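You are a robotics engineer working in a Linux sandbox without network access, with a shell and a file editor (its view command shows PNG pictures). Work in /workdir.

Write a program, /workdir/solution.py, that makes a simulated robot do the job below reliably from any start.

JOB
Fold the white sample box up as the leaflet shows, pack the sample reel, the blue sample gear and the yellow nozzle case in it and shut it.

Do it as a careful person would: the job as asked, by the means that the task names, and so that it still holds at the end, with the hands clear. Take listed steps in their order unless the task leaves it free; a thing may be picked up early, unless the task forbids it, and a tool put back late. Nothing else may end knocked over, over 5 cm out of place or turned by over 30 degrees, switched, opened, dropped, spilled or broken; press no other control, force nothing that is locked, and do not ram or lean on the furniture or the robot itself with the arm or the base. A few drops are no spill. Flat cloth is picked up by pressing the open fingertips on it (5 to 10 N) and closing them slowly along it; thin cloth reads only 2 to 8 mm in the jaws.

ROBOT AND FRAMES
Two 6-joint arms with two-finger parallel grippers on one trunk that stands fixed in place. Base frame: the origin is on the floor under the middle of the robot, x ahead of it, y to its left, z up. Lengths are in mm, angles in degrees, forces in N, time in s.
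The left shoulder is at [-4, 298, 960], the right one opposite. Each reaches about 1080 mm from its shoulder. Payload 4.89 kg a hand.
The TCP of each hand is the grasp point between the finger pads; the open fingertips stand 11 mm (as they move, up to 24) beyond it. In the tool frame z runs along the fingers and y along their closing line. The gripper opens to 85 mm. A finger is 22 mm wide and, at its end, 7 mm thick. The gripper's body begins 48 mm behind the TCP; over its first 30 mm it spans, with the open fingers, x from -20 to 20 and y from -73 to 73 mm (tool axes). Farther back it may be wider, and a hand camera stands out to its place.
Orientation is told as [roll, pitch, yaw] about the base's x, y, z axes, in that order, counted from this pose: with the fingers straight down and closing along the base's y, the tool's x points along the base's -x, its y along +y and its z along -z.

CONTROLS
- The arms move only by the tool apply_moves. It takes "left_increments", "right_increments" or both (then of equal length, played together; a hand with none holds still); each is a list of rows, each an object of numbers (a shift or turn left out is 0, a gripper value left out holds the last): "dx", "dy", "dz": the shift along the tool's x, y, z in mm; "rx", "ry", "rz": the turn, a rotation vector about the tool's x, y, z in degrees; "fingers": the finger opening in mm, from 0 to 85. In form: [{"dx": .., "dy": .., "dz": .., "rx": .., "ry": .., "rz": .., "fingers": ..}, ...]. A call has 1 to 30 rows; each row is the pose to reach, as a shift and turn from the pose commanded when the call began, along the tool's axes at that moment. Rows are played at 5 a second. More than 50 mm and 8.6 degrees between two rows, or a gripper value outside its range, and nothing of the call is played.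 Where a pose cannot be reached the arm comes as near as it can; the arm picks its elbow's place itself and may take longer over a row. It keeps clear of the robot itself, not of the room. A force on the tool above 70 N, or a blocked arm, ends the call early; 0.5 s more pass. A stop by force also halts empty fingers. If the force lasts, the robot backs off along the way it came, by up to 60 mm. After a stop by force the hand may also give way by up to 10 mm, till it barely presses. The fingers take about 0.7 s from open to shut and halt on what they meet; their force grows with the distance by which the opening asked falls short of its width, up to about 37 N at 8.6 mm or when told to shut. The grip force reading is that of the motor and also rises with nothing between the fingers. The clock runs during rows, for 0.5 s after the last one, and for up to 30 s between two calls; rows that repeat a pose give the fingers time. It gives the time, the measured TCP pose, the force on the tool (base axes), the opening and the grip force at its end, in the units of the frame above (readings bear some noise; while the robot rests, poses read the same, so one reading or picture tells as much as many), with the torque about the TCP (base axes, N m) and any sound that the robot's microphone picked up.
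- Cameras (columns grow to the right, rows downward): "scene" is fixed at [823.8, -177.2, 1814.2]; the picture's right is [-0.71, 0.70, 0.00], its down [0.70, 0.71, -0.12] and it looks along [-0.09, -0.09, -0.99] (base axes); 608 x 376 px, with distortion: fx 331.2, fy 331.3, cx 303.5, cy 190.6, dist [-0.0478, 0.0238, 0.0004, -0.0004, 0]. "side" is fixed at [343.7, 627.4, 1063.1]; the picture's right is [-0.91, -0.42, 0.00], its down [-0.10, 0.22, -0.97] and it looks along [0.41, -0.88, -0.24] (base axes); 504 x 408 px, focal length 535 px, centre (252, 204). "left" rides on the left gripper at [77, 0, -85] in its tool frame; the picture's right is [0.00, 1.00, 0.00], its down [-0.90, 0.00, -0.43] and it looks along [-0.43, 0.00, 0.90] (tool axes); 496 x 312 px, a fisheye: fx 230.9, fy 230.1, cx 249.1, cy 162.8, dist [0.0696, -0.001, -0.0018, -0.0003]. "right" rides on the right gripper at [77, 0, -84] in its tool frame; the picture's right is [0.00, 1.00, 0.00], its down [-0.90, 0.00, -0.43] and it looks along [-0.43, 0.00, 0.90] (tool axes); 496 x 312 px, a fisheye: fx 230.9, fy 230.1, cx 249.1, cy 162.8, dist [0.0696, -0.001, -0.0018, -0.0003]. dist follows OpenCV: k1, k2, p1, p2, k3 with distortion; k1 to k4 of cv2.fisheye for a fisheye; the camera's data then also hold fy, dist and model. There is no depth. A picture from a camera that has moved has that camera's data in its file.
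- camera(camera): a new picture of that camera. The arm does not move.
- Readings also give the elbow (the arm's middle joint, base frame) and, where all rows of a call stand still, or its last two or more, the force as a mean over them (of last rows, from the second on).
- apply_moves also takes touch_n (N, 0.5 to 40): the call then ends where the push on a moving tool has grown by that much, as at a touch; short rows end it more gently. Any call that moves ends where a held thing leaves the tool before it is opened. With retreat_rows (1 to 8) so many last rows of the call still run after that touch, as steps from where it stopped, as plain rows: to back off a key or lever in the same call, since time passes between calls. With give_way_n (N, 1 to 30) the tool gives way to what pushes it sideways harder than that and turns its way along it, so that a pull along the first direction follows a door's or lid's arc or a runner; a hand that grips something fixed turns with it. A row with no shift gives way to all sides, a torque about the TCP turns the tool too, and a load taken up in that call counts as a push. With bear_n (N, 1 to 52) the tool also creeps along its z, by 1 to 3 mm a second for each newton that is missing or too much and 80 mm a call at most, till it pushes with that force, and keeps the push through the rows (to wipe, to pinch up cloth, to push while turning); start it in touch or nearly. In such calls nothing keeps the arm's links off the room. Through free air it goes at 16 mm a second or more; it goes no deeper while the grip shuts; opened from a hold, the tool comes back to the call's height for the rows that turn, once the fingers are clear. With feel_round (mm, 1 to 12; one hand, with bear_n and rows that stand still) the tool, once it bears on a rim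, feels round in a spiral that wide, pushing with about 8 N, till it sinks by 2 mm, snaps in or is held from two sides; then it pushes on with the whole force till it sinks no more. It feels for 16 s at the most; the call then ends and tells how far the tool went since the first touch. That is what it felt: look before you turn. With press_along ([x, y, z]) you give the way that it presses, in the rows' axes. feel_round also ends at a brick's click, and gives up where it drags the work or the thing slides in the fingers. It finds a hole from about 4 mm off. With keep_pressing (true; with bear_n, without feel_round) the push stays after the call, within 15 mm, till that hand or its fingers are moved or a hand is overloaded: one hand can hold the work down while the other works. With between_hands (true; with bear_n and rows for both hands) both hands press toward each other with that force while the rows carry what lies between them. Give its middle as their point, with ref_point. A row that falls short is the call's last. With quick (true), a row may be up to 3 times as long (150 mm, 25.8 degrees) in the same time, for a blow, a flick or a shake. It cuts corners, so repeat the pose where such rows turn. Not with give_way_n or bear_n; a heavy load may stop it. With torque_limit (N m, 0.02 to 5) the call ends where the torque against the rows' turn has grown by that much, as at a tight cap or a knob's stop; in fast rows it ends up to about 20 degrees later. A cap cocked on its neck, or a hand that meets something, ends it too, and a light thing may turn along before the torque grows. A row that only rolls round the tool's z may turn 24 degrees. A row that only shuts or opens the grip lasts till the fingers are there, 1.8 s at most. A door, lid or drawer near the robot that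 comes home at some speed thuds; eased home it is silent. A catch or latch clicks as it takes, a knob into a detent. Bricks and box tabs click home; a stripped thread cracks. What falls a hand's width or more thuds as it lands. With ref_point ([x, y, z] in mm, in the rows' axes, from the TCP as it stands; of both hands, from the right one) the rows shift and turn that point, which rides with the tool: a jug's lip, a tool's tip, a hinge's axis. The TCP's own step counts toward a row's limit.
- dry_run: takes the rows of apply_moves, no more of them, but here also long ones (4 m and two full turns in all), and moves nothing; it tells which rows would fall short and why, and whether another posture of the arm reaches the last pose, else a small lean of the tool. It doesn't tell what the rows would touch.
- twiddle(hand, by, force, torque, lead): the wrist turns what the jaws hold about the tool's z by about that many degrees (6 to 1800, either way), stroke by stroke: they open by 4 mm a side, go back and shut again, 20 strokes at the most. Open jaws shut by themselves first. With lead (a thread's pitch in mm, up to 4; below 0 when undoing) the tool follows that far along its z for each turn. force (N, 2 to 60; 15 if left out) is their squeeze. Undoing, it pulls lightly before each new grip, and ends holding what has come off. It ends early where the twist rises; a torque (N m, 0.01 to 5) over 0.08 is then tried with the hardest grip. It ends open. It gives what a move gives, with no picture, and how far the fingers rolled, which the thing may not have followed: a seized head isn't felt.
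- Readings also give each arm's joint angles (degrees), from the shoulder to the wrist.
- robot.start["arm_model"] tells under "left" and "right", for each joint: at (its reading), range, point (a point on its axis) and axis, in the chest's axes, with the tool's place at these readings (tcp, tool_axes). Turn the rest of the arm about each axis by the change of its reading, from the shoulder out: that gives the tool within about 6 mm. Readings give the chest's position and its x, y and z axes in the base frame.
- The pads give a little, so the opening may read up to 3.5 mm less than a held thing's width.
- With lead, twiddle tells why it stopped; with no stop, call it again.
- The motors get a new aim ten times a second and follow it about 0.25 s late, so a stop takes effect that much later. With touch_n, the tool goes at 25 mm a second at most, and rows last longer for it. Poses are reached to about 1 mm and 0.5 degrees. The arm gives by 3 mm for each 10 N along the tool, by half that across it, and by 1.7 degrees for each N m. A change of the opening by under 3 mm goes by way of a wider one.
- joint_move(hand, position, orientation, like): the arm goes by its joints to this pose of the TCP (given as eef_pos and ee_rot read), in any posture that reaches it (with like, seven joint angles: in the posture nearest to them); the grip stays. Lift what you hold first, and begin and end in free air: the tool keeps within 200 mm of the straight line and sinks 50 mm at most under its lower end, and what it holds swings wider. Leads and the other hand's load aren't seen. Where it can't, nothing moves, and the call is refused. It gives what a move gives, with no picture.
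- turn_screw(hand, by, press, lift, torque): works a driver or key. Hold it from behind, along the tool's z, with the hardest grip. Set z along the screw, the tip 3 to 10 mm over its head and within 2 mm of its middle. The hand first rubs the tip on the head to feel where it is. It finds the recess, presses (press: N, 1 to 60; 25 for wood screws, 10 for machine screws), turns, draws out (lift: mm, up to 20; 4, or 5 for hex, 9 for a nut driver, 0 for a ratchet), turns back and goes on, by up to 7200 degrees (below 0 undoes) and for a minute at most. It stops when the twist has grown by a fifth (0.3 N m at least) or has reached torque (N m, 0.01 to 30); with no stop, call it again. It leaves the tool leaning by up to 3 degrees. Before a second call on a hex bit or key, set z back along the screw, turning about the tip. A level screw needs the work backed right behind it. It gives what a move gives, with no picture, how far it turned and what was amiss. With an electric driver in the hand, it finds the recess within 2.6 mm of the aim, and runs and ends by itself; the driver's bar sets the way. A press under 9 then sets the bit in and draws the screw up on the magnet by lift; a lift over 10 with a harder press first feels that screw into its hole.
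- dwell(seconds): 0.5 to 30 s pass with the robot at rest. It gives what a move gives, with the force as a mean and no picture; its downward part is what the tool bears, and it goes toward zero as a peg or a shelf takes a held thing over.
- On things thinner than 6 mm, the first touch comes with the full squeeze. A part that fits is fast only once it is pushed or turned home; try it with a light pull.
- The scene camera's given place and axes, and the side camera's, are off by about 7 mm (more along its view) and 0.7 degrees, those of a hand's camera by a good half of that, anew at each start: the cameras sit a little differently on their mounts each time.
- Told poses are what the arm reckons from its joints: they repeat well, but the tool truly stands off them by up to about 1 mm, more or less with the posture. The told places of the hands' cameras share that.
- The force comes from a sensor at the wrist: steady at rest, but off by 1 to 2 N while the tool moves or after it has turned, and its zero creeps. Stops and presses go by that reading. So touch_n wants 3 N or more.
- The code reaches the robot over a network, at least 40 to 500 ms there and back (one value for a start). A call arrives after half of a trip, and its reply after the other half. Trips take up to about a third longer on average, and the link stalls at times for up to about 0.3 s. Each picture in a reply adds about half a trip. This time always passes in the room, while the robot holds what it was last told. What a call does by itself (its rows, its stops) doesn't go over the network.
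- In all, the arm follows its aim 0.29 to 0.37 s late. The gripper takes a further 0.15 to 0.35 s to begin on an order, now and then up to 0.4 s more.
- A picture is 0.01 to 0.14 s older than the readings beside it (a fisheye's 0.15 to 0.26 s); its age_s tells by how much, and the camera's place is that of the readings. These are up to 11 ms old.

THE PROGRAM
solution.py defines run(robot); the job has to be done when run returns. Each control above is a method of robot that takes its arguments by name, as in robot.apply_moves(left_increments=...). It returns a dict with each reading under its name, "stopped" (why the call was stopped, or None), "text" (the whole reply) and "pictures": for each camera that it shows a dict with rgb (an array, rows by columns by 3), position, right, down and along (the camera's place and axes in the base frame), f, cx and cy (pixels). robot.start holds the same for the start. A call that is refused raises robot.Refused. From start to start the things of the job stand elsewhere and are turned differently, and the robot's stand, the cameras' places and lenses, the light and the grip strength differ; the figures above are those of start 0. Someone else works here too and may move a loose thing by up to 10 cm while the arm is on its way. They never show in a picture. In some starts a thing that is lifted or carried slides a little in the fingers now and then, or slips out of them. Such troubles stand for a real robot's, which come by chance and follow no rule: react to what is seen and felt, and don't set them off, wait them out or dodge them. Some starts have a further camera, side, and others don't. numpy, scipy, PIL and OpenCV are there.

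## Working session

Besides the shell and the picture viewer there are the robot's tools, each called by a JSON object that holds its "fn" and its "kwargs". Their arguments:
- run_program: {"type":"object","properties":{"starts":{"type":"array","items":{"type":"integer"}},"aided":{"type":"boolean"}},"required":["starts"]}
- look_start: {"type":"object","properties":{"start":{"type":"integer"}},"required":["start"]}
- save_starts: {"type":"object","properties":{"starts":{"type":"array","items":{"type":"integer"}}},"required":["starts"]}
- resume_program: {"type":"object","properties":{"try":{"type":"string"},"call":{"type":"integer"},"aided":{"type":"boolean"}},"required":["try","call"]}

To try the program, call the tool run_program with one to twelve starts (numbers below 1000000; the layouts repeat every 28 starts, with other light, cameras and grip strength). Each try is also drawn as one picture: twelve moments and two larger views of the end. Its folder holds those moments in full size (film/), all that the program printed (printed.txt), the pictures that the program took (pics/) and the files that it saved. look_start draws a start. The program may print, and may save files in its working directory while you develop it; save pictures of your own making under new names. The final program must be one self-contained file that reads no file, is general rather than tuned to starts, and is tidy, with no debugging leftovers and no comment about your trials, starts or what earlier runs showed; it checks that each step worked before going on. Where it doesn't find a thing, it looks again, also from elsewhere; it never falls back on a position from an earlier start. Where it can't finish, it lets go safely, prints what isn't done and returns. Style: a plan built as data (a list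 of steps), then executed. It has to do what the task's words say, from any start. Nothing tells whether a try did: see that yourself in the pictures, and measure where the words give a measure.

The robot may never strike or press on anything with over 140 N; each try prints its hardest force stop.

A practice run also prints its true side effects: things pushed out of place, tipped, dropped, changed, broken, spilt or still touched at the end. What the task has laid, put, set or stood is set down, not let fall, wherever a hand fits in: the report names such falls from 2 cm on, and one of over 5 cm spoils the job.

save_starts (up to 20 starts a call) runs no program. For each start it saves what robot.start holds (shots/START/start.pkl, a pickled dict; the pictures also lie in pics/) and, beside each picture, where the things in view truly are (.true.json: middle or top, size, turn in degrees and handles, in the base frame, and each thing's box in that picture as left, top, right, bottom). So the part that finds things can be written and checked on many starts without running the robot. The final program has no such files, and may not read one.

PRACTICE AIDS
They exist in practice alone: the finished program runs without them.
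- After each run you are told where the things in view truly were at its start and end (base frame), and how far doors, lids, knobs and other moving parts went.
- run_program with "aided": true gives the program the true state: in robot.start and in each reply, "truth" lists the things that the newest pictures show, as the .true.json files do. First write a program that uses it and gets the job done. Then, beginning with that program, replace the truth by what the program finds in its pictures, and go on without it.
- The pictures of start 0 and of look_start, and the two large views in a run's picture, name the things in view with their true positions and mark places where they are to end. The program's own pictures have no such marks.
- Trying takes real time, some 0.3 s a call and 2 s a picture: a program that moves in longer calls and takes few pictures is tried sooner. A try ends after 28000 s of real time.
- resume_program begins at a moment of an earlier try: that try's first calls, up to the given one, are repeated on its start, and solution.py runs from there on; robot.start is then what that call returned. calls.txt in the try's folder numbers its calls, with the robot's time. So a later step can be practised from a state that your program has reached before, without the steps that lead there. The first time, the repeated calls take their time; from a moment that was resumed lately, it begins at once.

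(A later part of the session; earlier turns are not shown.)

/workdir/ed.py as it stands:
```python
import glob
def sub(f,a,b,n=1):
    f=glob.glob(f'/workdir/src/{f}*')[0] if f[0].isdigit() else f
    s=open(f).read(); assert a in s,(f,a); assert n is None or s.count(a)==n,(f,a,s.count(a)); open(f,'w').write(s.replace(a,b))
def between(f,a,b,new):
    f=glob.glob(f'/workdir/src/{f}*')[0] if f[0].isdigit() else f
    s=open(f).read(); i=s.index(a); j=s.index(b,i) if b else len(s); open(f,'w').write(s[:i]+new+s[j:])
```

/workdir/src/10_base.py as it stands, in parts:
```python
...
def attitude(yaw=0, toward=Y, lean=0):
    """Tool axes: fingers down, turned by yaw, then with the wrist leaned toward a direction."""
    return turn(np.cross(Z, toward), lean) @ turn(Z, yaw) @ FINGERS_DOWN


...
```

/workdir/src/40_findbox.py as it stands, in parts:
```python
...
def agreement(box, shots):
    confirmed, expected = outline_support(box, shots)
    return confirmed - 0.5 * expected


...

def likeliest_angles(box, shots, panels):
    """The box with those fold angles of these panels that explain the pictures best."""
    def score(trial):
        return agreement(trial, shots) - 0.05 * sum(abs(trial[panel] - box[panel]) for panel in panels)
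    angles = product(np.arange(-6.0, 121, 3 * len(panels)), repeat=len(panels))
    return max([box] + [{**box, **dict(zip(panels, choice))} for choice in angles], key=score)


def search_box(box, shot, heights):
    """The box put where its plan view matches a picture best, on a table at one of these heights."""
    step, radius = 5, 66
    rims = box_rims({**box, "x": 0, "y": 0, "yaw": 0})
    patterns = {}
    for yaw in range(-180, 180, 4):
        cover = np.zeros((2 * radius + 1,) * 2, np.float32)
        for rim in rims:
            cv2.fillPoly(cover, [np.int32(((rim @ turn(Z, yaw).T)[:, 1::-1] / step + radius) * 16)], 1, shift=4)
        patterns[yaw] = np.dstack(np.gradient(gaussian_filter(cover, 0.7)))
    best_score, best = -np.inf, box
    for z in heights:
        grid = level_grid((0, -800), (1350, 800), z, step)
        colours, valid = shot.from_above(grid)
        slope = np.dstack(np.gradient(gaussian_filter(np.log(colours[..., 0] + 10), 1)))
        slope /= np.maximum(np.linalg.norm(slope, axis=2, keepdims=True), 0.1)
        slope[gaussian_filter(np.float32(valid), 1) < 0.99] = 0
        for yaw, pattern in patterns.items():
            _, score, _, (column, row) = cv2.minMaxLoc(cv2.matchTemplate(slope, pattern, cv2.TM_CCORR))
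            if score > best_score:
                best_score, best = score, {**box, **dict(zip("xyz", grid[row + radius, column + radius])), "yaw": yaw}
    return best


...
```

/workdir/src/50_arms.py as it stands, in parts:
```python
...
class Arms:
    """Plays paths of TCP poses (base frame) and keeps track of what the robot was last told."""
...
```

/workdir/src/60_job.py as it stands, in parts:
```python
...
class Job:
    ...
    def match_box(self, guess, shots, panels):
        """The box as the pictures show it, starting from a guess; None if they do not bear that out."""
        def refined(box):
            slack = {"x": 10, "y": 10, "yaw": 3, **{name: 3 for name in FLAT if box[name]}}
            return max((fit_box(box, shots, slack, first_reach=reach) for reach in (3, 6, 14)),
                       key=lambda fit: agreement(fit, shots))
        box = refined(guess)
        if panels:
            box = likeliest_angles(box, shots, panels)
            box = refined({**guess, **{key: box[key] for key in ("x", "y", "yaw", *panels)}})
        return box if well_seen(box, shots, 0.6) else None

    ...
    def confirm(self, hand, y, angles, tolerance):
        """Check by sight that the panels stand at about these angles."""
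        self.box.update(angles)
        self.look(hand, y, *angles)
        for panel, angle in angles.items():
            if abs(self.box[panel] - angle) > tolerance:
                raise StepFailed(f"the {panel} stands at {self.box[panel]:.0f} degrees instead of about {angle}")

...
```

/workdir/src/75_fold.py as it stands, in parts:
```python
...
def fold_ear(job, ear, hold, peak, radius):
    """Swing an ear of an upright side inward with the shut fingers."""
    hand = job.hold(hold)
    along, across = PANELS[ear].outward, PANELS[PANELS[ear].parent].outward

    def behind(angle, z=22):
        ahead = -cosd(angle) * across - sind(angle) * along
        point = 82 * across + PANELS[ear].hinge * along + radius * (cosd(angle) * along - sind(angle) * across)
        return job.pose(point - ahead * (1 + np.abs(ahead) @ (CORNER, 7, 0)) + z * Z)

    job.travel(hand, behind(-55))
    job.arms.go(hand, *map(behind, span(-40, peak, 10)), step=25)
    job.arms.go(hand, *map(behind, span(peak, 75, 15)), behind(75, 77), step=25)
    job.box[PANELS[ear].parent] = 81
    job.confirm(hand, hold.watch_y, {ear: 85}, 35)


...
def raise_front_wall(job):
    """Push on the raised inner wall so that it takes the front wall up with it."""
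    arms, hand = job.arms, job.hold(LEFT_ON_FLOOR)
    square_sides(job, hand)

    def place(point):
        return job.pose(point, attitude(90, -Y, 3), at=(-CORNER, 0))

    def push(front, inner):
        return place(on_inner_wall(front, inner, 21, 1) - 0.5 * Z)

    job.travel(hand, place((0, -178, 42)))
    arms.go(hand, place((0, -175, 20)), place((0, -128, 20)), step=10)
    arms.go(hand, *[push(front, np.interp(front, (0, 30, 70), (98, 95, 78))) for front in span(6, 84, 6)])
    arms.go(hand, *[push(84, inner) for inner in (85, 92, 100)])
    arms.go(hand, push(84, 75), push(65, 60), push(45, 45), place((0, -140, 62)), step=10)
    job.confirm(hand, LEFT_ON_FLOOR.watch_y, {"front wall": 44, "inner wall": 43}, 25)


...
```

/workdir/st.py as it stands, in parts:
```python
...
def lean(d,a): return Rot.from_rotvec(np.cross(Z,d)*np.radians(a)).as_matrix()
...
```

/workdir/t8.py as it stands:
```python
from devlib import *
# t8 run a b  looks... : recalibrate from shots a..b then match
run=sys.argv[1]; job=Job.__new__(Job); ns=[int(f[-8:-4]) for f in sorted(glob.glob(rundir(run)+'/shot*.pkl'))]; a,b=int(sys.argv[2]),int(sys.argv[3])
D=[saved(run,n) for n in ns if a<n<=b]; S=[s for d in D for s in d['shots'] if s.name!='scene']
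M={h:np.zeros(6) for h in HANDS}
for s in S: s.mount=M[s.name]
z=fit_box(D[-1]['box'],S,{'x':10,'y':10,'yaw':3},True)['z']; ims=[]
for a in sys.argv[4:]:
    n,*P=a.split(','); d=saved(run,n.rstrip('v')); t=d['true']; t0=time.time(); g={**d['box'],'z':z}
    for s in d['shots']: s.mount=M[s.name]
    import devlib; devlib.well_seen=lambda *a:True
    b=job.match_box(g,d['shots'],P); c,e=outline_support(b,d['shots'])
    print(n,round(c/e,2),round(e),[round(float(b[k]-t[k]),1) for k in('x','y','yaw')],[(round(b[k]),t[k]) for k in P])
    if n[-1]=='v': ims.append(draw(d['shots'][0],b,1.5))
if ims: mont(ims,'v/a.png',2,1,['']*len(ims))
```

{"fn": "run_program", "kwargs": {"starts": [12,21,17], "aided": true}}

```text
start 12: the program ran to its end; ended at 242 s after 124 calls; force stops 0; side effects: none; picture: runs/033_start12/film.png
truly, at the start (base frame, mm): white sample box middle [642.0, -18.0, 741.0], turned 4.0 degrees; sample reel middle [638.0, -388.0, 749.0], turned 19.0 degrees; white sample box inside top [642.0, -16.0, 742.0], turned 4.0 degrees; blue sample gear middle [738.0, -288.0, 748.0], turned -67.0 degrees; yellow nozzle case middle [559.0, -415.0, 748.0], turned 78.0 degrees; white sample box left back ear middle [529.0, 71.0, 741.0], turned to 0.0 degrees (shut 90.0, open 0.0); white sample box left side middle [534.0, -24.0, 741.0], turned to -0.0 degrees (shut 90.0, open 0.0); white sample box back wall middle [635.0, 78.0, 741.0], turned to -0.0 degrees (shut 90.0, open 0.0); white sample box left lid wing middle [532.0, 168.0, 741.0], turned to 0.0 degrees (shut 90.0, open 0.0); white sample box lid middle [630.0, 171.0, 741.0], turned to 0.0 degrees (shut 90.0, open 0.0); white sample box left front ear middle [541.0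, -121.0, 741.0], turned to -0.0 degrees (shut 90.0, open 0.0); white sample box front wall middle [648.0, -114.0, 741.0], turned to -0.0 degrees (shut 90.0, open 0.0); white sample box right back ear middle [743.0, 85.0, 741.0], turned to 0.0 degrees (shut 90.0, open 0.0); white sample box right side middle [749.0, -11.0, 741.0], turned to -0.0 degrees (shut 90.0, open 0.0); white sample box wall top middle [650.0, -142.0, 741.0], turned to -0.0 degrees (shut 90.0, open 0.0); white sample box right lid wing middle [727.0, 181.0, 741.0], turned to 0.0 degrees (shut 90.0, open 0.0)
truly, at the end (base frame, mm): white sample box middle [557.0, 71.0, 741.0], turned 0.0 degrees; sample reel middle [638.0, -388.0, 749.0], turned 19.0 degrees; white sample box inside top [557.0, 72.0, 742.0], turned 0.0 degrees; blue sample gear middle [738.0, -288.0, 748.0], turned -67.0 degrees; yellow nozzle case middle [559.0, -415.0, 748.0], turned 78.0 degrees; white sample box inner wall middle [557.0, -83.0, 741.0], turned to -0.0 degrees (shut 90.0, open 0.0); white sample box lid flap middle [557.0, 348.0, 741.0], turned to 0.0 degrees (shut 90.0, open 0.0); white sample box wall top middle [557.0, -54.0, 741.0], turned to -0.0 degrees (shut 90.0, open 0.0); white sample box right front ear middle [645.0, -25.0, 767.0], turned to -13.3 degrees (shut 90.0, open 0.0); white sample box left front ear middle [468.0, -25.0, 767.0], turned to -16.3 degrees (shut 90.0, open 0.0); white sample box front wall middle [557.0, -25.0, 741.0], turned to 0.0 degrees (shut 90.0, open 0.0); white sample box lid middle [557.0, 259.0, 741.0], turned to 0.0 degrees (shut 90.0, open 0.0); white sample box right lid wing middle [655.0, 263.0, 741.0], turned to 0.1 degrees (shut 90.0, open 0.0); white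 sample box left lid wing middle [459.0, 263.0, 741.0], turned to 0.0 degrees (shut 90.0, open 0.0); white sample box right side middle [639.0, 71.0, 768.0], turned to 89.2 degrees (shut 90.0, open 0.0); white sample box left side middle [476.0, 71.0, 768.0], turned to 89.8 degrees (shut 90.0, open 0.0)
truly, parts that move: white sample box left back ear turns from 90 (shut) to 0 (open) degrees: 0 at the start, -33.9 to 0 on the way, -16.3 at the end; white sample box left side turns from 90 (shut) to 0 (open) degrees: -0 at the start, -0 to 151.4 on the way, 89.8 at the end; white sample box back wall turns from 90 (shut) to 0 (open) degrees: -0 at the start, -0.1 to 0.1 on the way, -0 at the end; white sample box left lid wing turns from 90 (shut) to 0 (open) degrees: 0 at the start, 0 to 0.1 on the way, 0 at the end; white sample box lid turns from 90 (shut) to 0 (open) degrees: 0 at the start, -0.1 to 0.1 on the way, 0 at the end; white sample box left front ear turns from 90 (shut) to 0 (open) degrees: -0 at the start, -34 to -0 on the way, -16.3 at the end; white sample box front wall turns from 90 (shut) to 0 (open) degrees: -0 at the start, -0 to -0 on the way, 0 at the end; white sample box right back ear turns from 90 (shut) to 0 (open) degrees: 0 at the start, -28.9 to 0.2 on the way, -13.3 at the end
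Could not fold up the second side: the far side stands at 116 degrees instead of about 89
FAILED 5

start 21: the program ran to its end; ended at 391 s after 193 calls; force stops 0; side effects: none; picture: runs/033_start21/film.png
truly, at the start (base frame, mm): white sample box middle [801.0, 49.0, 741.0], turned 165.0 degrees; sample reel middle [725.0, -369.0, 749.0], turned -109.0 degrees; white sample box inside top [800.0, 48.0, 742.0], turned 165.0 degrees; blue sample gear middle [637.0, -309.0, 748.0], turned -54.0 degrees; yellow nozzle case middle [626.0, -403.0, 748.0], turned -46.0 degrees; white sample box right side middle [697.0, 76.0, 741.0], turned to -0.0 degrees (shut 90.0, open 0.0); white sample box right back ear middle [673.0, -16.0, 741.0], turned to 0.0 degrees (shut 90.0, open 0.0); white sample box right front ear middle [721.0, 169.0, 741.0], turned to -0.0 degrees (shut 90.0, open 0.0); white sample box right lid wing middle [658.0, -112.0, 741.0], turned to 0.0 degrees (shut 90.0, open 0.0); white sample box back wall middle [776.0, -44.0, 741.0], turned to -0.0 degrees (shut 90.0, open 0.0); white sample box front wall middle [825.0, 142.0, 741.0], turned to -0.0 degrees (shut 90.0, open 0.0); white sample box lid flap middle [731.0, -219.0, 741.0], turned to 0.0 degrees (shut 90.0, open 0.0); white sample box wall top middle [832.0, 170.0, 741.0], turned to -0.0 degrees (shut 90.0, open 0.0); white sample box lid middle [753.0, -134.0, 741.0], turned to 0.0 degrees (shut 90.0, open 0.0); white sample box inner wall middle [840.0, 198.0, 741.0], turned to -0.0 degrees (shut 90.0, open 0.0)
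truly, at the end (base frame, mm): white sample box middle [667.0, 52.0, 741.0], turned -5.0 degrees; sample reel middle [725.0, -369.0, 749.0], turned -109.0 degrees; white sample box inside top [667.0, 53.0, 742.0], turned -5.0 degrees; blue sample gear middle [637.0, -309.0, 748.0], turned -54.0 degrees; yellow nozzle case middle [626.0, -403.0, 748.0], turned -46.0 degrees; white sample box inner wall middle [657.0, -58.0, 808.0], turned to 45.2 degrees (shut 90.0, open 0.0); white sample box wall top middle [657.0, -57.0, 780.0], turned to 1.4 degrees (shut 90.0, open 0.0); white sample box front wall middle [659.0, -37.0, 760.0], turned to 44.4 degrees (shut 90.0, open 0.0); white sample box right front ear middle [714.0, -24.0, 769.0], turned to 83.5 degrees (shut 90.0, open 0.0); white sample box lid flap middle [692.0, 327.0, 741.0], turned to 0.0 degrees (shut 90.0, open 0.0); white sample box left front ear middle [607.0, -13.0, 769.0], turned to 84.3 degrees (shut 90.0, open 0.0); white sample box left lid wing middle [587.0, 252.0, 741.0], turned to 0.7 degrees (shut 90.0, open 0.0); white sample box right side middle [749.0, 44.0, 768.0], turned to 85.9 degrees (shut 90.0, open 0.0); white sample box lid middle [684.0, 239.0, 741.0], turned to 0.0 degrees (shut 90.0, open 0.0); white sample box left side middle [585.0, 59.0, 768.0], turned to 86.6 degrees (shut 90.0, open 0.0); white sample box right lid wing middle [782.0, 234.0, 741.0], turned to 0.3 degrees (shut 90.0, open 0.0)
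truly, parts that move: white sample box right side turns from 90 (shut) to 0 (open) degrees: -0 at the start, -0 to 149.8 on the way, 85.9 at the end; white sample box right back ear turns from 90 (shut) to 0 (open) degrees: 0 at the start, -27.7 to 164.9 on the way, 85.4 at the end; white sample box right front ear turns from 90 (shut) to 0 (open) degrees: -0 at the start, -27.7 to 161.3 on the way, 83.5 at the end; white sample box right lid wing turns from 90 (shut) to 0 (open) degrees: 0 at the start, 0 to 0.4 on the way, 0.3 at the end; white sample box back wall turns from 90 (shut) to 0 (open) degrees: -0 at the start, -0 to 0.2 on the way, -0 at the end; white sample box front wall turns from 90 (shut) to 0 (open) degrees: -0 at the start, -0 to 90.2 on the way, 44.4 at the end; white sample box lid flap turns from 90 (shut) to 0 (open) degrees: 0 at the start, 0 to 0 on the way, 0 at the end; white sample box wall top turns from 90 (shut) to 0 (open) degrees: -0 at the start, -0 to 13.4 on the way, 1.4 at the end
Could not raise the front wall: the inner wall stands at 84 degrees instead of about 43
FAILED 11

start 17: the program ran to its end; ended at 370 s after 202 calls; force stops 0; side effects: none; picture: runs/033_start17/film.png
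truly, at the start (base frame, mm): white sample box middle [840.0, -56.0, 741.0], turned 13.0 degrees; sample reel middle [748.0, -330.0, 749.0], turned -119.0 degrees; white sample box inside top [839.0, -55.0, 742.0], turned 13.0 degrees; blue sample gear middle [861.0, -301.0, 748.0], turned 156.0 degrees; yellow nozzle case middle [791.0, -517.0, 748.0], turned -153.0 degrees; white sample box left lid wing middle [700.0, 108.0, 741.0], turned to 0.0 degrees (shut 90.0, open 0.0); white sample box left back ear middle [713.0, 12.0, 741.0], turned to 0.0 degrees (shut 90.0, open 0.0); white sample box left side middle [735.0, -81.0, 741.0], turned to -0.0 degrees (shut 90.0, open 0.0); white sample box lid middle [796.0, 127.0, 741.0], turned to 0.0 degrees (shut 90.0, open 0.0); white sample box back wall middle [817.0, 37.0, 741.0], turned to -0.0 degrees (shut 90.0, open 0.0); white sample box lid flap middle [775.0, 213.0, 741.0], turned to 0.0 degrees (shut 90.0, open 0.0); white sample box left front ear middle [758.0, -175.0, 741.0], turned to -0.0 degrees (shut 90.0, open 0.0)
truly, at the end (base frame, mm): white sample box middle [705.0, 80.0, 741.0], turned 0.0 degrees; sample reel middle [748.0, -330.0, 749.0], turned -119.0 degrees; white sample box inside top [705.0, 81.0, 742.0], turned 0.0 degrees; blue sample gear middle [861.0, -301.0, 748.0], turned 156.0 degrees; yellow nozzle case middle [791.0, -517.0, 748.0], turned -153.0 degrees; white sample box inner wall middle [705.0, -32.0, 807.0], turned to 46.4 degrees (shut 90.0, open 0.0); white sample box wall top middle [705.0, -31.0, 779.0], turned to 1.4 degrees (shut 90.0, open 0.0); white sample box lid flap middle [705.0, 357.0, 741.0], turned to 0.0 degrees (shut 90.0, open 0.0); white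 sample box front wall middle [705.0, -9.0, 759.0], turned to 42.9 degrees (shut 90.0, open 0.0); white sample box right front ear middle [759.0, 9.0, 769.0], turned to 83.4 degrees (shut 90.0, open 0.0); white sample box left front ear middle [651.0, 9.0, 769.0], turned to 83.6 degrees (shut 90.0, open 0.0); white sample box lid middle [705.0, 268.0, 741.0], turned to -0.0 degrees (shut 90.0, open 0.0); white sample box left lid wing middle [607.0, 272.0, 741.0], turned to 0.1 degrees (shut 90.0, open 0.0); white sample box right lid wing middle [803.0, 272.0, 741.0], turned to 0.1 degrees (shut 90.0, open 0.0); white sample box left side middle [622.0, 80.0, 768.0], turned to 85.9 degrees (shut 90.0, open 0.0); white sample box right side middle [788.0, 80.0, 768.0], turned to 85.8 degrees (shut 90.0, open 0.0)
truly, parts that move: white sample box left lid wing turns from 90 (shut) to 0 (open) degrees: 0 at the start, 0 to 0.1 on the way, 0.1 at the end; white sample box left back ear turns from 90 (shut) to 0 (open) degrees: 0 at the start, -27.7 to 164.6 on the way, 85 at the end; white sample box left side turns from 90 (shut) to 0 (open) degrees: -0 at the start, -0 to 149.8 on the way, 85.9 at the end; white sample box lid turns from 90 (shut) to 0 (open) degrees: 0 at the start, -0.2 to 0 on the way, -0 at the end; white sample box back wall turns from 90 (shut) to 0 (open) degrees: -0 at the start, -0 to 0.2 on the way, 0 at the end; white sample box lid flap turns from 90 (shut) to 0 (open) degrees: 0 at the start, 0 to 0 on the way, 0 at the end; white sample box left front ear turns from 90 (shut) to 0 (open) degrees: -0 at the start, -27.7 to 162.3 on the way, 83.6 at the end; white sample box right lid wing turns from 90 (shut) to 0 (open) degrees: 0 at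 the start, 0 to 0.1 on the way, 0.1 at the end
Could not raise the front wall: the inner wall stands at 84 degrees instead of about 43
FAILED 11
```

```bash
cd /workdir; W=150 ./lg 033:21 2 | grep  'LOOK\|STEP\|box\[\|slide_by' | cut -c1-150;  W=150 ./lg 033:17 2 | grep  'LOOK\|STEP 3'
```

```text
STEP 2 call 9 t=13.0 calibrate the cameras err x-4.5 y-4.0 z+5.5 yaw-0.1  
STEP 3 call 50 t=84.5 fold up the first side err x+0.4 y+0.1 z+0.1 yaw-0.2  
 LOOK 55 left 633/635 err x+0.8 y+0.1 z+0.1 yaw-0.1 
 LOOK 61 left 646/647 err x+0.5 y+0.1 z+0.1 yaw+0.1 
 [67] fold_panel:50<fold_side:63 L[116.5,-20.3,44.4]F[-8.7,4.4,13.2]w0.0 | RS=60 box[804,48,741,165,0]
 LOOK 74 left 742/871 err x+7.7 y-2.2 z+0.1 yaw-1.4 RS=81(89)
STEP 4 call 74 t=136.4 bring the box to the work place err x+7.7 y-2.2 z+0.1 yaw-1.4  
 LOOK 81 left 1081/1125 err x-0.9 y-0.0 z+0.1 yaw+0.2 
 [83] slide_by_side:80<bring_to_work_place:101 L[80.8,-0.2,24.4]F[0.1,0.4,0.2]w36.1 |
 [84] grip<slide_by_side:82 L[80.8,-0.2,24.4]F[0.0,0.1,0.1]w2.0 |
 [85] slide_by_side:89<bring_to_work_place:101 L[70.8,42.7,24.4]F[10.1,3.1,-5.8]w2.0 | box[652,80,741,28,0]
 [86] slide_by_side:89<bring_to_work_place:101 L[81.1,-0.2,24.3]F[10.1,1.9,-10.2]w2.0 | box[652,75,741,0,0]
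 [87] grip<slide_by_side:90 L[81.1,-0.1,24.3]F[10.4,2.0,-10.3]w36.1 |
 LOOK 91 left 902/909 err x+0.6 y+0.2 z+0.1 yaw+0.2 
STEP 5 call 91 t=177.9 fold up the second side  
 LOOK 96 left 846/864 err x+0.9 y+0.1 z+0.1 yaw+0.2 
 LOOK 102 left 778/788 err x+0.2 y+0.1 z+0.1 yaw-0.1 
 [108] fold_panel:50<fold_side:63 L[-115.5,20.2,38.5]F[-2.5,-1.3,1.0]w0.0 | LS=63 box[655,75,741,0,0]
 LOOK 115 left 835/859 err x+0.5 y-0.2 z+0.1 yaw-0.1 LS=91(89)
STEP 6 call 115 t=232.6 fold in the far back ear  
 LOOK 122 left 883/928 err x+0.3 y-0.0 z+0.1 yaw-0.0 RB=79(86)
STEP 7 call 122 t=248.2 fold in the near back ear  
 [124] fold_ear:78 L[-57.1,27.4,22.0]F[6.8,2.8,1.3]w0.0 | LS=74 RS=90 LB=172 box[667,45,741,-5,0]
 LOOK 129 left 794/856 err x-0.5 y-0.5 z+0.1 yaw-0.2 LB=42(90)
 LOOK 132 left 848/923 err x-0.4 y-0.7 z+0.1 yaw-0.2 LB=88(90)
STEP 8 call 132 t=265.9 fold in the far front ear  
 LOOK 140 right 625/712 err x-0.9 y+0.3 z+0.1 yaw+0.0 
 LOOK 146 right 682/730 err x-1.0 y+0.4 z+0.1 yaw+0.0 
 LOOK 153 right 720/784 err x-0.6 y+0.6 z+0.1 yaw+0.2 RF=78(84)
STEP 9 call 153 t=305.8 fold in the near front ear  
 LOOK 160 right 720/814 err x-0.2 y+0.6 z+0.1 yaw-0.0 LF=85(84)
STEP 10 call 160 t=320.3 lift the inner wall  
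 [166] fold_panel:50 R[-0.1,-161.5,38.4]F[-0.2,-2.1,1.3]w0.0 | WT=13 IW=51 box[668,47,741,-5,0]
 LOOK 173 right 707/796 err x-0.3 y+1.3 z+0.1 yaw+0.2 IW=43(44)
STEP 11 call 173 t=344.7 raise the front wall  RS=82 RF=84 RB=86 IW=44 LB=90 LS=82 LF=84
 LOOK 189 right 698/779 err x-1.2 y+1.2 z+0.1 yaw-0.0 FW=46(46) IW=84(45)
 [190] back_off:38 L[-3.0,37.4,35.3]F[-0.4,0.6,-0.3]w0.0 | box[667,52,741,-5,0]
STEP 3 call 62 t=85.5 fold up the first side err x-0.0 y-0.3 z-0.1 yaw-0.3  
 LOOK 67 left 786/788 err x-0.4 y-0.2 z-0.1 yaw-0.1 
 LOOK 73 left 721/722 err x-0.4 y-0.0 z-0.1 yaw-0.0 
 LOOK 87 left 796/865 err x-0.4 y-0.3 z-0.1 yaw-0.1 LS=90(89)
 LOOK 94 left 1071/1138 err x-0.8 y+0.2 z-0.1 yaw-0.1 
 LOOK 103 left 894/902 err x-0.3 y-0.1 z-0.1 yaw-0.0 
 LOOK 108 left 860/875 err x-0.4 y-0.4 z-0.1 yaw-0.0 
 LOOK 114 left 801/815 err x-0.1 y-0.0 z-0.1 yaw+0.0 
 LOOK 127 left 837/852 err x-0.6 y+0.2 z-0.1 yaw-0.0 RS=88(89)
 LOOK 134 left 898/940 err x-0.7 y-0.2 z-0.1 yaw-0.1 RB=85(84)
 LOOK 141 left 915/970 err x-0.3 y-0.5 z-0.1 yaw-0.1 LB=83(85)
 LOOK 149 right 625/729 err x+0.3 y-0.1 z-0.1 yaw+0.1 
 LOOK 155 right 671/739 err x+0.3 y-0.3 z-0.1 yaw-0.2 
 LOOK 162 right 702/796 err x+0.6 y+0.1 z-0.1 yaw+0.1 RF=78(84)
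 LOOK 169 right 712/804 err x-0.0 y+0.5 z-0.1 yaw-0.2 LF=84(84)
 LOOK 182 right 727/814 err x+0.7 y+1.1 z-0.1 yaw-0.0 IW=46(45)
 LOOK 198 right 698/789 err x-0.4 y-0.3 z-0.1 yaw-0.5 FW=47(44) IW=84(46)
```

```bash
cd /workdir; awk '/^STEP 5/,/^STEP 8/' runs/033_start21/log.txt | cut -c1-170 | tail -22; grep '\[133\]' runs/033_start21/log.txt; grep -A3 'STEP 7' runs/033_start17/log.txt | cut -c1-150; ./sv 033:21 n 1.5 122 129
```

```text
. [114] wait<shoot |
 LOOK 115 left 835/859 err x+0.5 y-0.2 z+0.1 yaw-0.1 LS=91(89)
STEP 6 call 115 t=232.6 fold in the far back ear  
. [116] travel<fold_ear:77 L[126.9,81.4,22.2]F[0.8,-0.3,-0.2]w0.0 |
 [117] fold_ear:78 L[59.5,25.8,22.1]F[-0.1,-0.1,0.1]w0.0 | RS=80 RB=165
 [118] fold_ear:79 L[41.3,88.5,76.7]F[0.3,-0.6,-0.6]w0.0 | RB=86
. [119] rise<travel L[41.9,88.6,100.1]F[0.8,-0.3,-0.2]w0.0 |
. [120] travel<hover L[15.0,99.8,194.3]F[0.3,-0.5,-0.5]w0.0 |
. [121] wait<shoot |
 LOOK 122 left 883/928 err x+0.3 y-0.0 z+0.1 yaw-0.0 RB=79(86)
STEP 7 call 122 t=248.2 fold in the near back ear  
. [123] travel<fold_ear:77 L[-126.1,82.6,22.1]F[0.9,-0.7,0.7]w0.0 |
 [124] fold_ear:78 L[-57.1,27.4,22.0]F[6.8,2.8,1.3]w0.0 | LS=74 RS=90 LB=172 box[667,45,741,-5,0]
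 [125] fold_ear:79 L[-41.3,89.2,76.4]F[1.0,-0.7,-0.7]w0.0 | LB=90
. [126] rise<travel L[-40.7,89.0,100.1]F[0.7,-0.4,0.0]w0.0 |
. [127] travel<hover L[14.6,100.4,195.0]F[0.9,-0.6,-0.2]w0.0 |
. [128] wait<shoot |
 LOOK 129 left 794/856 err x-0.5 y-0.5 z+0.1 yaw-0.2 LB=42(90)
. [130] travel<hover L[14.9,101.1,194.9]F[-0.1,-0.6,0.3]w0.0 |
. [131] wait<shoot |
 LOOK 132 left 848/923 err x-0.4 y-0.7 z+0.1 yaw-0.2 LB=88(90)
STEP 8 call 132 t=265.9 fold in the far front ear  
 [133] let_go<hold R[-12.8,-1.4,27.1]F[0.2,0.4,-0.5]w0.0 |
STEP 7 call 134 t=238.5 fold in the near back ear  
. [135] travel<fold_ear:77 L[-126.2,82.3,21.8]F[-0.7,-0.1,0.0]w0.0 |
 [136] fold_ear:78 L[-59.2,25.7,22.7]F[0.4,0.8,-0.3]w0.0 | LS=80 LB=165
 [137] fold_ear:79 L[-41.1,88.8,77.0]F[-0.2,0.4,-0.8]w0.0 | LB=85
```

View /workdir/v/a.png

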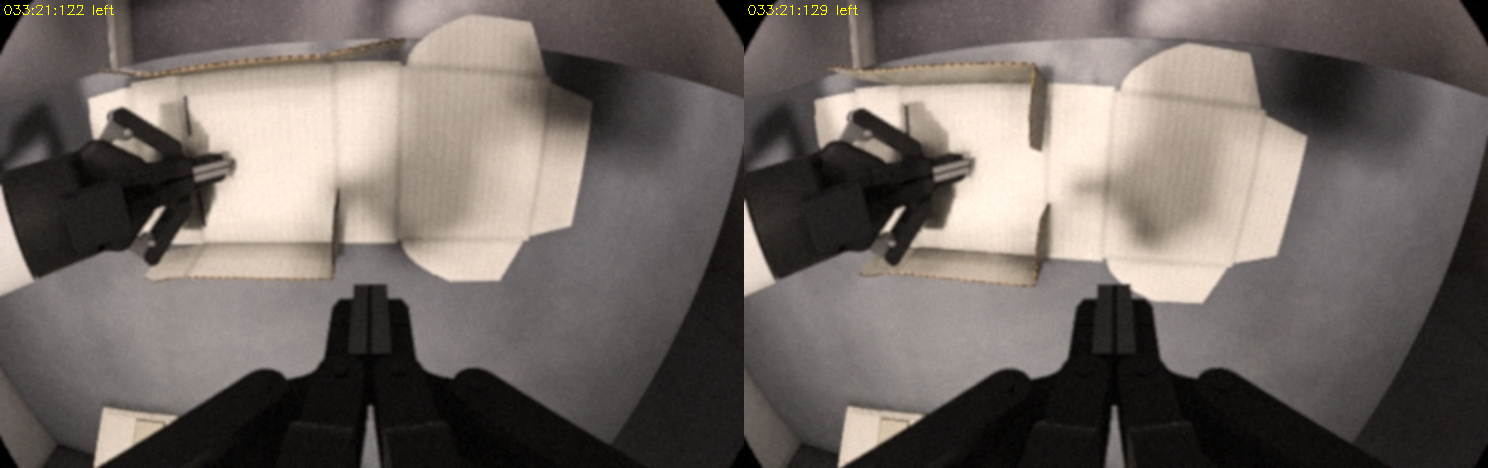

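```bash
cd /workdir; cat > solution.py <<'E'
import sys
sys.path.insert(0,'/workdir')
import dev
_go=dev.Arms.go
def go(s,h,*p,**o):
    if len(p)>15:
        for q in p: _go(s,h,q,**o)
    else: return _go(s,h,*p,**o)
dev.Arms.go=go
def run(robot): dev.run(robot,attempts=1,resume="033:21",first=7,last=8)
E
sed -n '122,126p' runs/033_start21/calls.txt | cut -c1-200
```

```text
122 248.3 s camera
123 251.1 s apply_moves
124 256.2 s apply_moves
125 259.2 s apply_moves
126 260.2 s apply_moves
```

{"fn": "resume_program", "kwargs": {"try": "033_start21", "call": 122, "aided": true}}

```text
start 21: the program ran to its end; ended at 279 s after 28 calls; force stops 0; side effects: kit box is still touched; picture: runs/034_start21/film.png
truly, at the start (base frame, mm): white sample box middle [801.0, 49.0, 741.0], turned 165.0 degrees; sample reel middle [725.0, -369.0, 749.0], turned -109.0 degrees; white sample box inside top [800.0, 48.0, 742.0], turned 165.0 degrees; blue sample gear middle [637.0, -309.0, 748.0], turned -54.0 degrees; yellow nozzle case middle [626.0, -403.0, 748.0], turned -46.0 degrees; white sample box right side middle [697.0, 76.0, 741.0], turned to -0.0 degrees (shut 90.0, open 0.0); white sample box right back ear middle [673.0, -16.0, 741.0], turned to 0.0 degrees (shut 90.0, open 0.0); white sample box right front ear middle [721.0, 169.0, 741.0], turned to -0.0 degrees (shut 90.0, open 0.0); white sample box right lid wing middle [658.0, -112.0, 741.0], turned to 0.0 degrees (shut 90.0, open 0.0); white sample box back wall middle [776.0, -44.0, 741.0], turned to -0.0 degrees (shut 90.0, open 0.0); white sample box front wall middle [825.0, 142.0, 741.0], turned to -0.0 degrees (shut 90.0, open 0.0); white sample box lid flap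 middle [731.0, -219.0, 741.0], turned to 0.0 degrees (shut 90.0, open 0.0); white sample box wall top middle [832.0, 170.0, 741.0], turned to -0.0 degrees (shut 90.0, open 0.0); white sample box lid middle [753.0, -134.0, 741.0], turned to 0.0 degrees (shut 90.0, open 0.0); white sample box inner wall middle [840.0, 198.0, 741.0], turned to -0.0 degrees (shut 90.0, open 0.0)
truly, at the end (base frame, mm): white sample box middle [661.0, 69.0, 741.0], turned -4.0 degrees; sample reel middle [725.0, -369.0, 749.0], turned -109.0 degrees; white sample box inside top [661.0, 70.0, 742.0], turned -4.0 degrees; blue sample gear middle [637.0, -309.0, 748.0], turned -54.0 degrees; yellow nozzle case middle [626.0, -403.0, 748.0], turned -46.0 degrees; white sample box front wall middle [654.0, -27.0, 741.0], turned to 0.6 degrees (shut 90.0, open 0.0); white sample box wall top middle [652.0, -56.0, 742.0], turned to 0.0 degrees (shut 90.0, open 0.0); white sample box right side middle [742.0, 63.0, 768.0], turned to 89.5 degrees (shut 90.0, open 0.0); white sample box left side middle [575.0, 75.0, 767.0], turned to 78.9 degrees (shut 90.0, open 0.0); white sample box right front ear middle [741.0, -33.0, 767.0], turned to -12.7 degrees (shut 90.0, open 0.0); white sample box left front ear middle [562.0, -20.0, 765.0], turned to -12.8 degrees (shut 90.0, open 0.0); white sample box inner wall middle [650.0, -84.0, 742.0], turned to 0.0 degrees (shut 90.0, open 0.0); white sample box right back ear middle [718.0, 135.0, 767.0], turned to 85.6 degrees (shut 90.0, open 0.0); white sample box left back ear middle [607.0, 140.0, 772.0], turned to 90.3 degrees (shut 90.0, open 0.0); white sample box back wall middle [668.0, 165.0, 741.0], turned to 0.3 degrees (shut 90.0, open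 0.0); white sample box lid middle [674.0, 257.0, 741.0], turned to -0.4 degrees (shut 90.0, open 0.0)
truly, parts that move: white sample box right side turns from 90 (shut) to 0 (open) degrees: -0 at the start, -0 to 149.8 on the way, 89.5 at the end; white sample box right back ear turns from 90 (shut) to 0 (open) degrees: 0 at the start, -27.7 to 164.9 on the way, 85.6 at the end; white sample box right front ear turns from 90 (shut) to 0 (open) degrees: -0 at the start, -27.7 to -0 on the way, -12.7 at the end; white sample box right lid wing turns from 90 (shut) to 0 (open) degrees: 0 at the start, 0 to 0.2 on the way, 0.2 at the end; white sample box back wall turns from 90 (shut) to 0 (open) degrees: -0 at the start, -12.1 to 0.4 on the way, 0.3 at the end; white sample box front wall turns from 90 (shut) to 0 (open) degrees: -0 at the start, -0 to 3.5 on the way, 0.6 at the end; white sample box lid flap turns from 90 (shut) to 0 (open) degrees: 0 at the start, 0 to 0 on the way, 0 at the end; white sample box wall top turns from 90 (shut) to 0 (open) degrees: -0 at the start, -0 to -0 on the way, 0 at the end
```

```bash
cd /workdir; W=130 ./lg 034
```

```text
STEP 7 call 122 t=0 fold in the near back ear  
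 [123] travel<fold_ear:77 L[-126.1,82.7,21.6]F[0.5,-0.2,0.7]w0.0 | LS=89 RS=80 LF=-13 RF=-13 LB=-13 RB=86 box[655,75,741,0,0] reel
 [124] fold_ear:78 L[-121.8,92.6,21.9]F[0.5,-0.7,0.0]w0.0 |
 [125] fold_ear:78 L[-116.6,99.8,22.3]F[0.1,-1.2,-0.2]w0.0 |
 [126] fold_ear:78 L[-110.0,104.9,22.0]F[0.0,0.1,0.6]w0.0 |
 [127] fold_ear:78 L[-103.0,109.8,21.7]F[0.0,-0.2,-0.3]w0.0 | LB=-11
 [128] fold_ear:78 L[-94.4,112.9,21.5]F[0.1,-0.7,-0.1]w0.0 | LB=-1
 [129] fold_ear:78 L[-87.2,114.7,21.6]F[0.1,-0.9,0.4]w0.0 | LB=9
 [130] fold_ear:78 L[-80.5,114.2,21.8]F[0.2,0.1,-0.3]w0.0 | LB=17
 [131] fold_ear:78 L[-72.6,113.8,21.7]F[-2.9,0.6,1.3]w0.0 | LS=94 LB=25
 [132] fold_ear:78 L[-65.6,112.0,22.7]F[-6.0,1.9,3.2]w0.0 | LB=34
 [133] fold_ear:78 L[-59.2,109.9,24.0]F[-9.0,6.5,6.3]w0.0 | LS=96 LB=39 BW=-4 LID=3
 [134] fold_ear:78 L[-52.1,106.0,25.6]F[-12.6,14.7,10.6]w0.0 | LS=100 RS=84 LB=44 FW=2 BW=-8 LID=5 box[658,73,743,-2,2]
 [135] fold_ear:78 L[-46.8,102.1,27.1]F[-12.0,23.6,14.0]w0.0 | RS=87 LB=49 BW=-10 LID=7 box[659,71,744,-3,3]
 [136] fold_ear:78 L[-41.5,97.1,28.5]F[-15.1,33.8,19.5]w0.0 | RS=89 LB=54 BW=-12 box[661,68,745,-4,3]
 [137] fold_ear:78 L[-36.8,76.6,22.8]F[-0.2,1.8,4.3]w0.0 | LS=92 LB=92 BW=0 LID=-0 box[661,68,741,-4,0]
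 [138] fold_ear:78 L[-35.6,70.4,21.9]F[0.3,0.9,-0.3]w0.0 | LB=105
 [139] fold_ear:78 L[-35.6,64.1,22.3]F[0.2,0.8,-0.3]w0.0 | LB=116
 [140] fold_ear:78 L[-36.0,57.4,21.8]F[0.5,0.2,0.6]w0.0 | LB=126
 [141] fold_ear:78 L[-38.1,50.3,22.6]F[0.9,-0.4,0.3]w0.0 | LS=88 LB=134
 [142] fold_ear:78 L[-41.1,43.1,22.3]F[0.7,0.2,-0.1]w0.0 | LS=85 LB=142
 [143] fold_ear:78 L[-45.8,37.5,21.6]F[1.0,0.3,-0.3]w0.0 | LS=83 LB=152
 [144] fold_ear:78 L[-52.0,31.1,21.6]F[1.1,-0.6,0.5]w0.0 | LS=81 LB=162
 [145] fold_ear:78 L[-59.5,27.1,21.9]F[0.9,-0.4,-0.2]w0.0 | LS=79 LB=171
 [146] fold_ear:79 L[-40.5,89.4,76.6]F[0.5,-0.7,-0.5]w0.0 | LB=90
 LOOK 150 left 915/968 err x-0.0 y-0.5 z+0.1 yaw-0.0 LB=88(90)
STEP 8 call 150 t=278.5 fold in the far front ear  
END 150 278.5 LS=79 RS=90 LF=-13 RF=-13 LB=90 RB=86
```

```bash
cd /workdir
python - <<'E'
from ed import *
sub('75','''inward with the shut fingers."""''','''inward, pushing it low down so that the side does not tip."""''')
sub('75','def behind(angle, z=22):','def behind(angle, z=9):')
sub('75','(CORNER, 7, 0)) + z * Z)','(CORNER, 6, 0)) + z * Z, attitude(0, along, 30))')
between('40','def likeliest_angles','\n\ndef search_box','''def likeliest_angle(box, shots, panel):
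    """The box with the fold angle of a panel, up to about the present one, that explains the pictures best."""
    trials = [{**box, panel: angle} for angle in np.arange(box[panel] + 9, -15, -3)]
    return max(trials, key=lambda trial: agreement(trial, shots) - 0.1 * abs(trial[panel] - box[panel]))
''')
sub('40','confirmed - 0.5 * expected','confirmed - 0.7 * expected')
sub('60','''        if panels:
            box = likeliest_angles(box, shots, panels)
''','''        for panel in panels:
            box = likeliest_angle(box, shots, panel)
''')
sub('75','''    job.confirm(hand, LEFT_ON_FLOOR.watch_y, {"front wall": 44, "inner wall": 43}, 25)''','''    job.confirm(hand, LEFT_ON_FLOOR.watch_y, {"front wall": 44}, 15)''')
E
python t8.py 032:12 55 89 "127v,far side" "134,far back ear" ;  python t8.py 031:27 50 84 "122,far side"  "196,front wall" "289,far wing" ; ./mk attempts=1
```

```text
127v 0.98 860 [-2.1, -0.6, -0.2] [(90, 89.4)]
134 0.93 1131 [-5.3, -0.8, -0.8] [(81, 83.1)]
122 0.93 639 [0.6, -0.9, 0.1] [(88, 88.1)]
196 0.85 684 [0.3, 1.8, 0.2] [(46, 44.9)]
289 0.93 417 [0.5, -1.4, 0.2] [(94, 92.2)]
```

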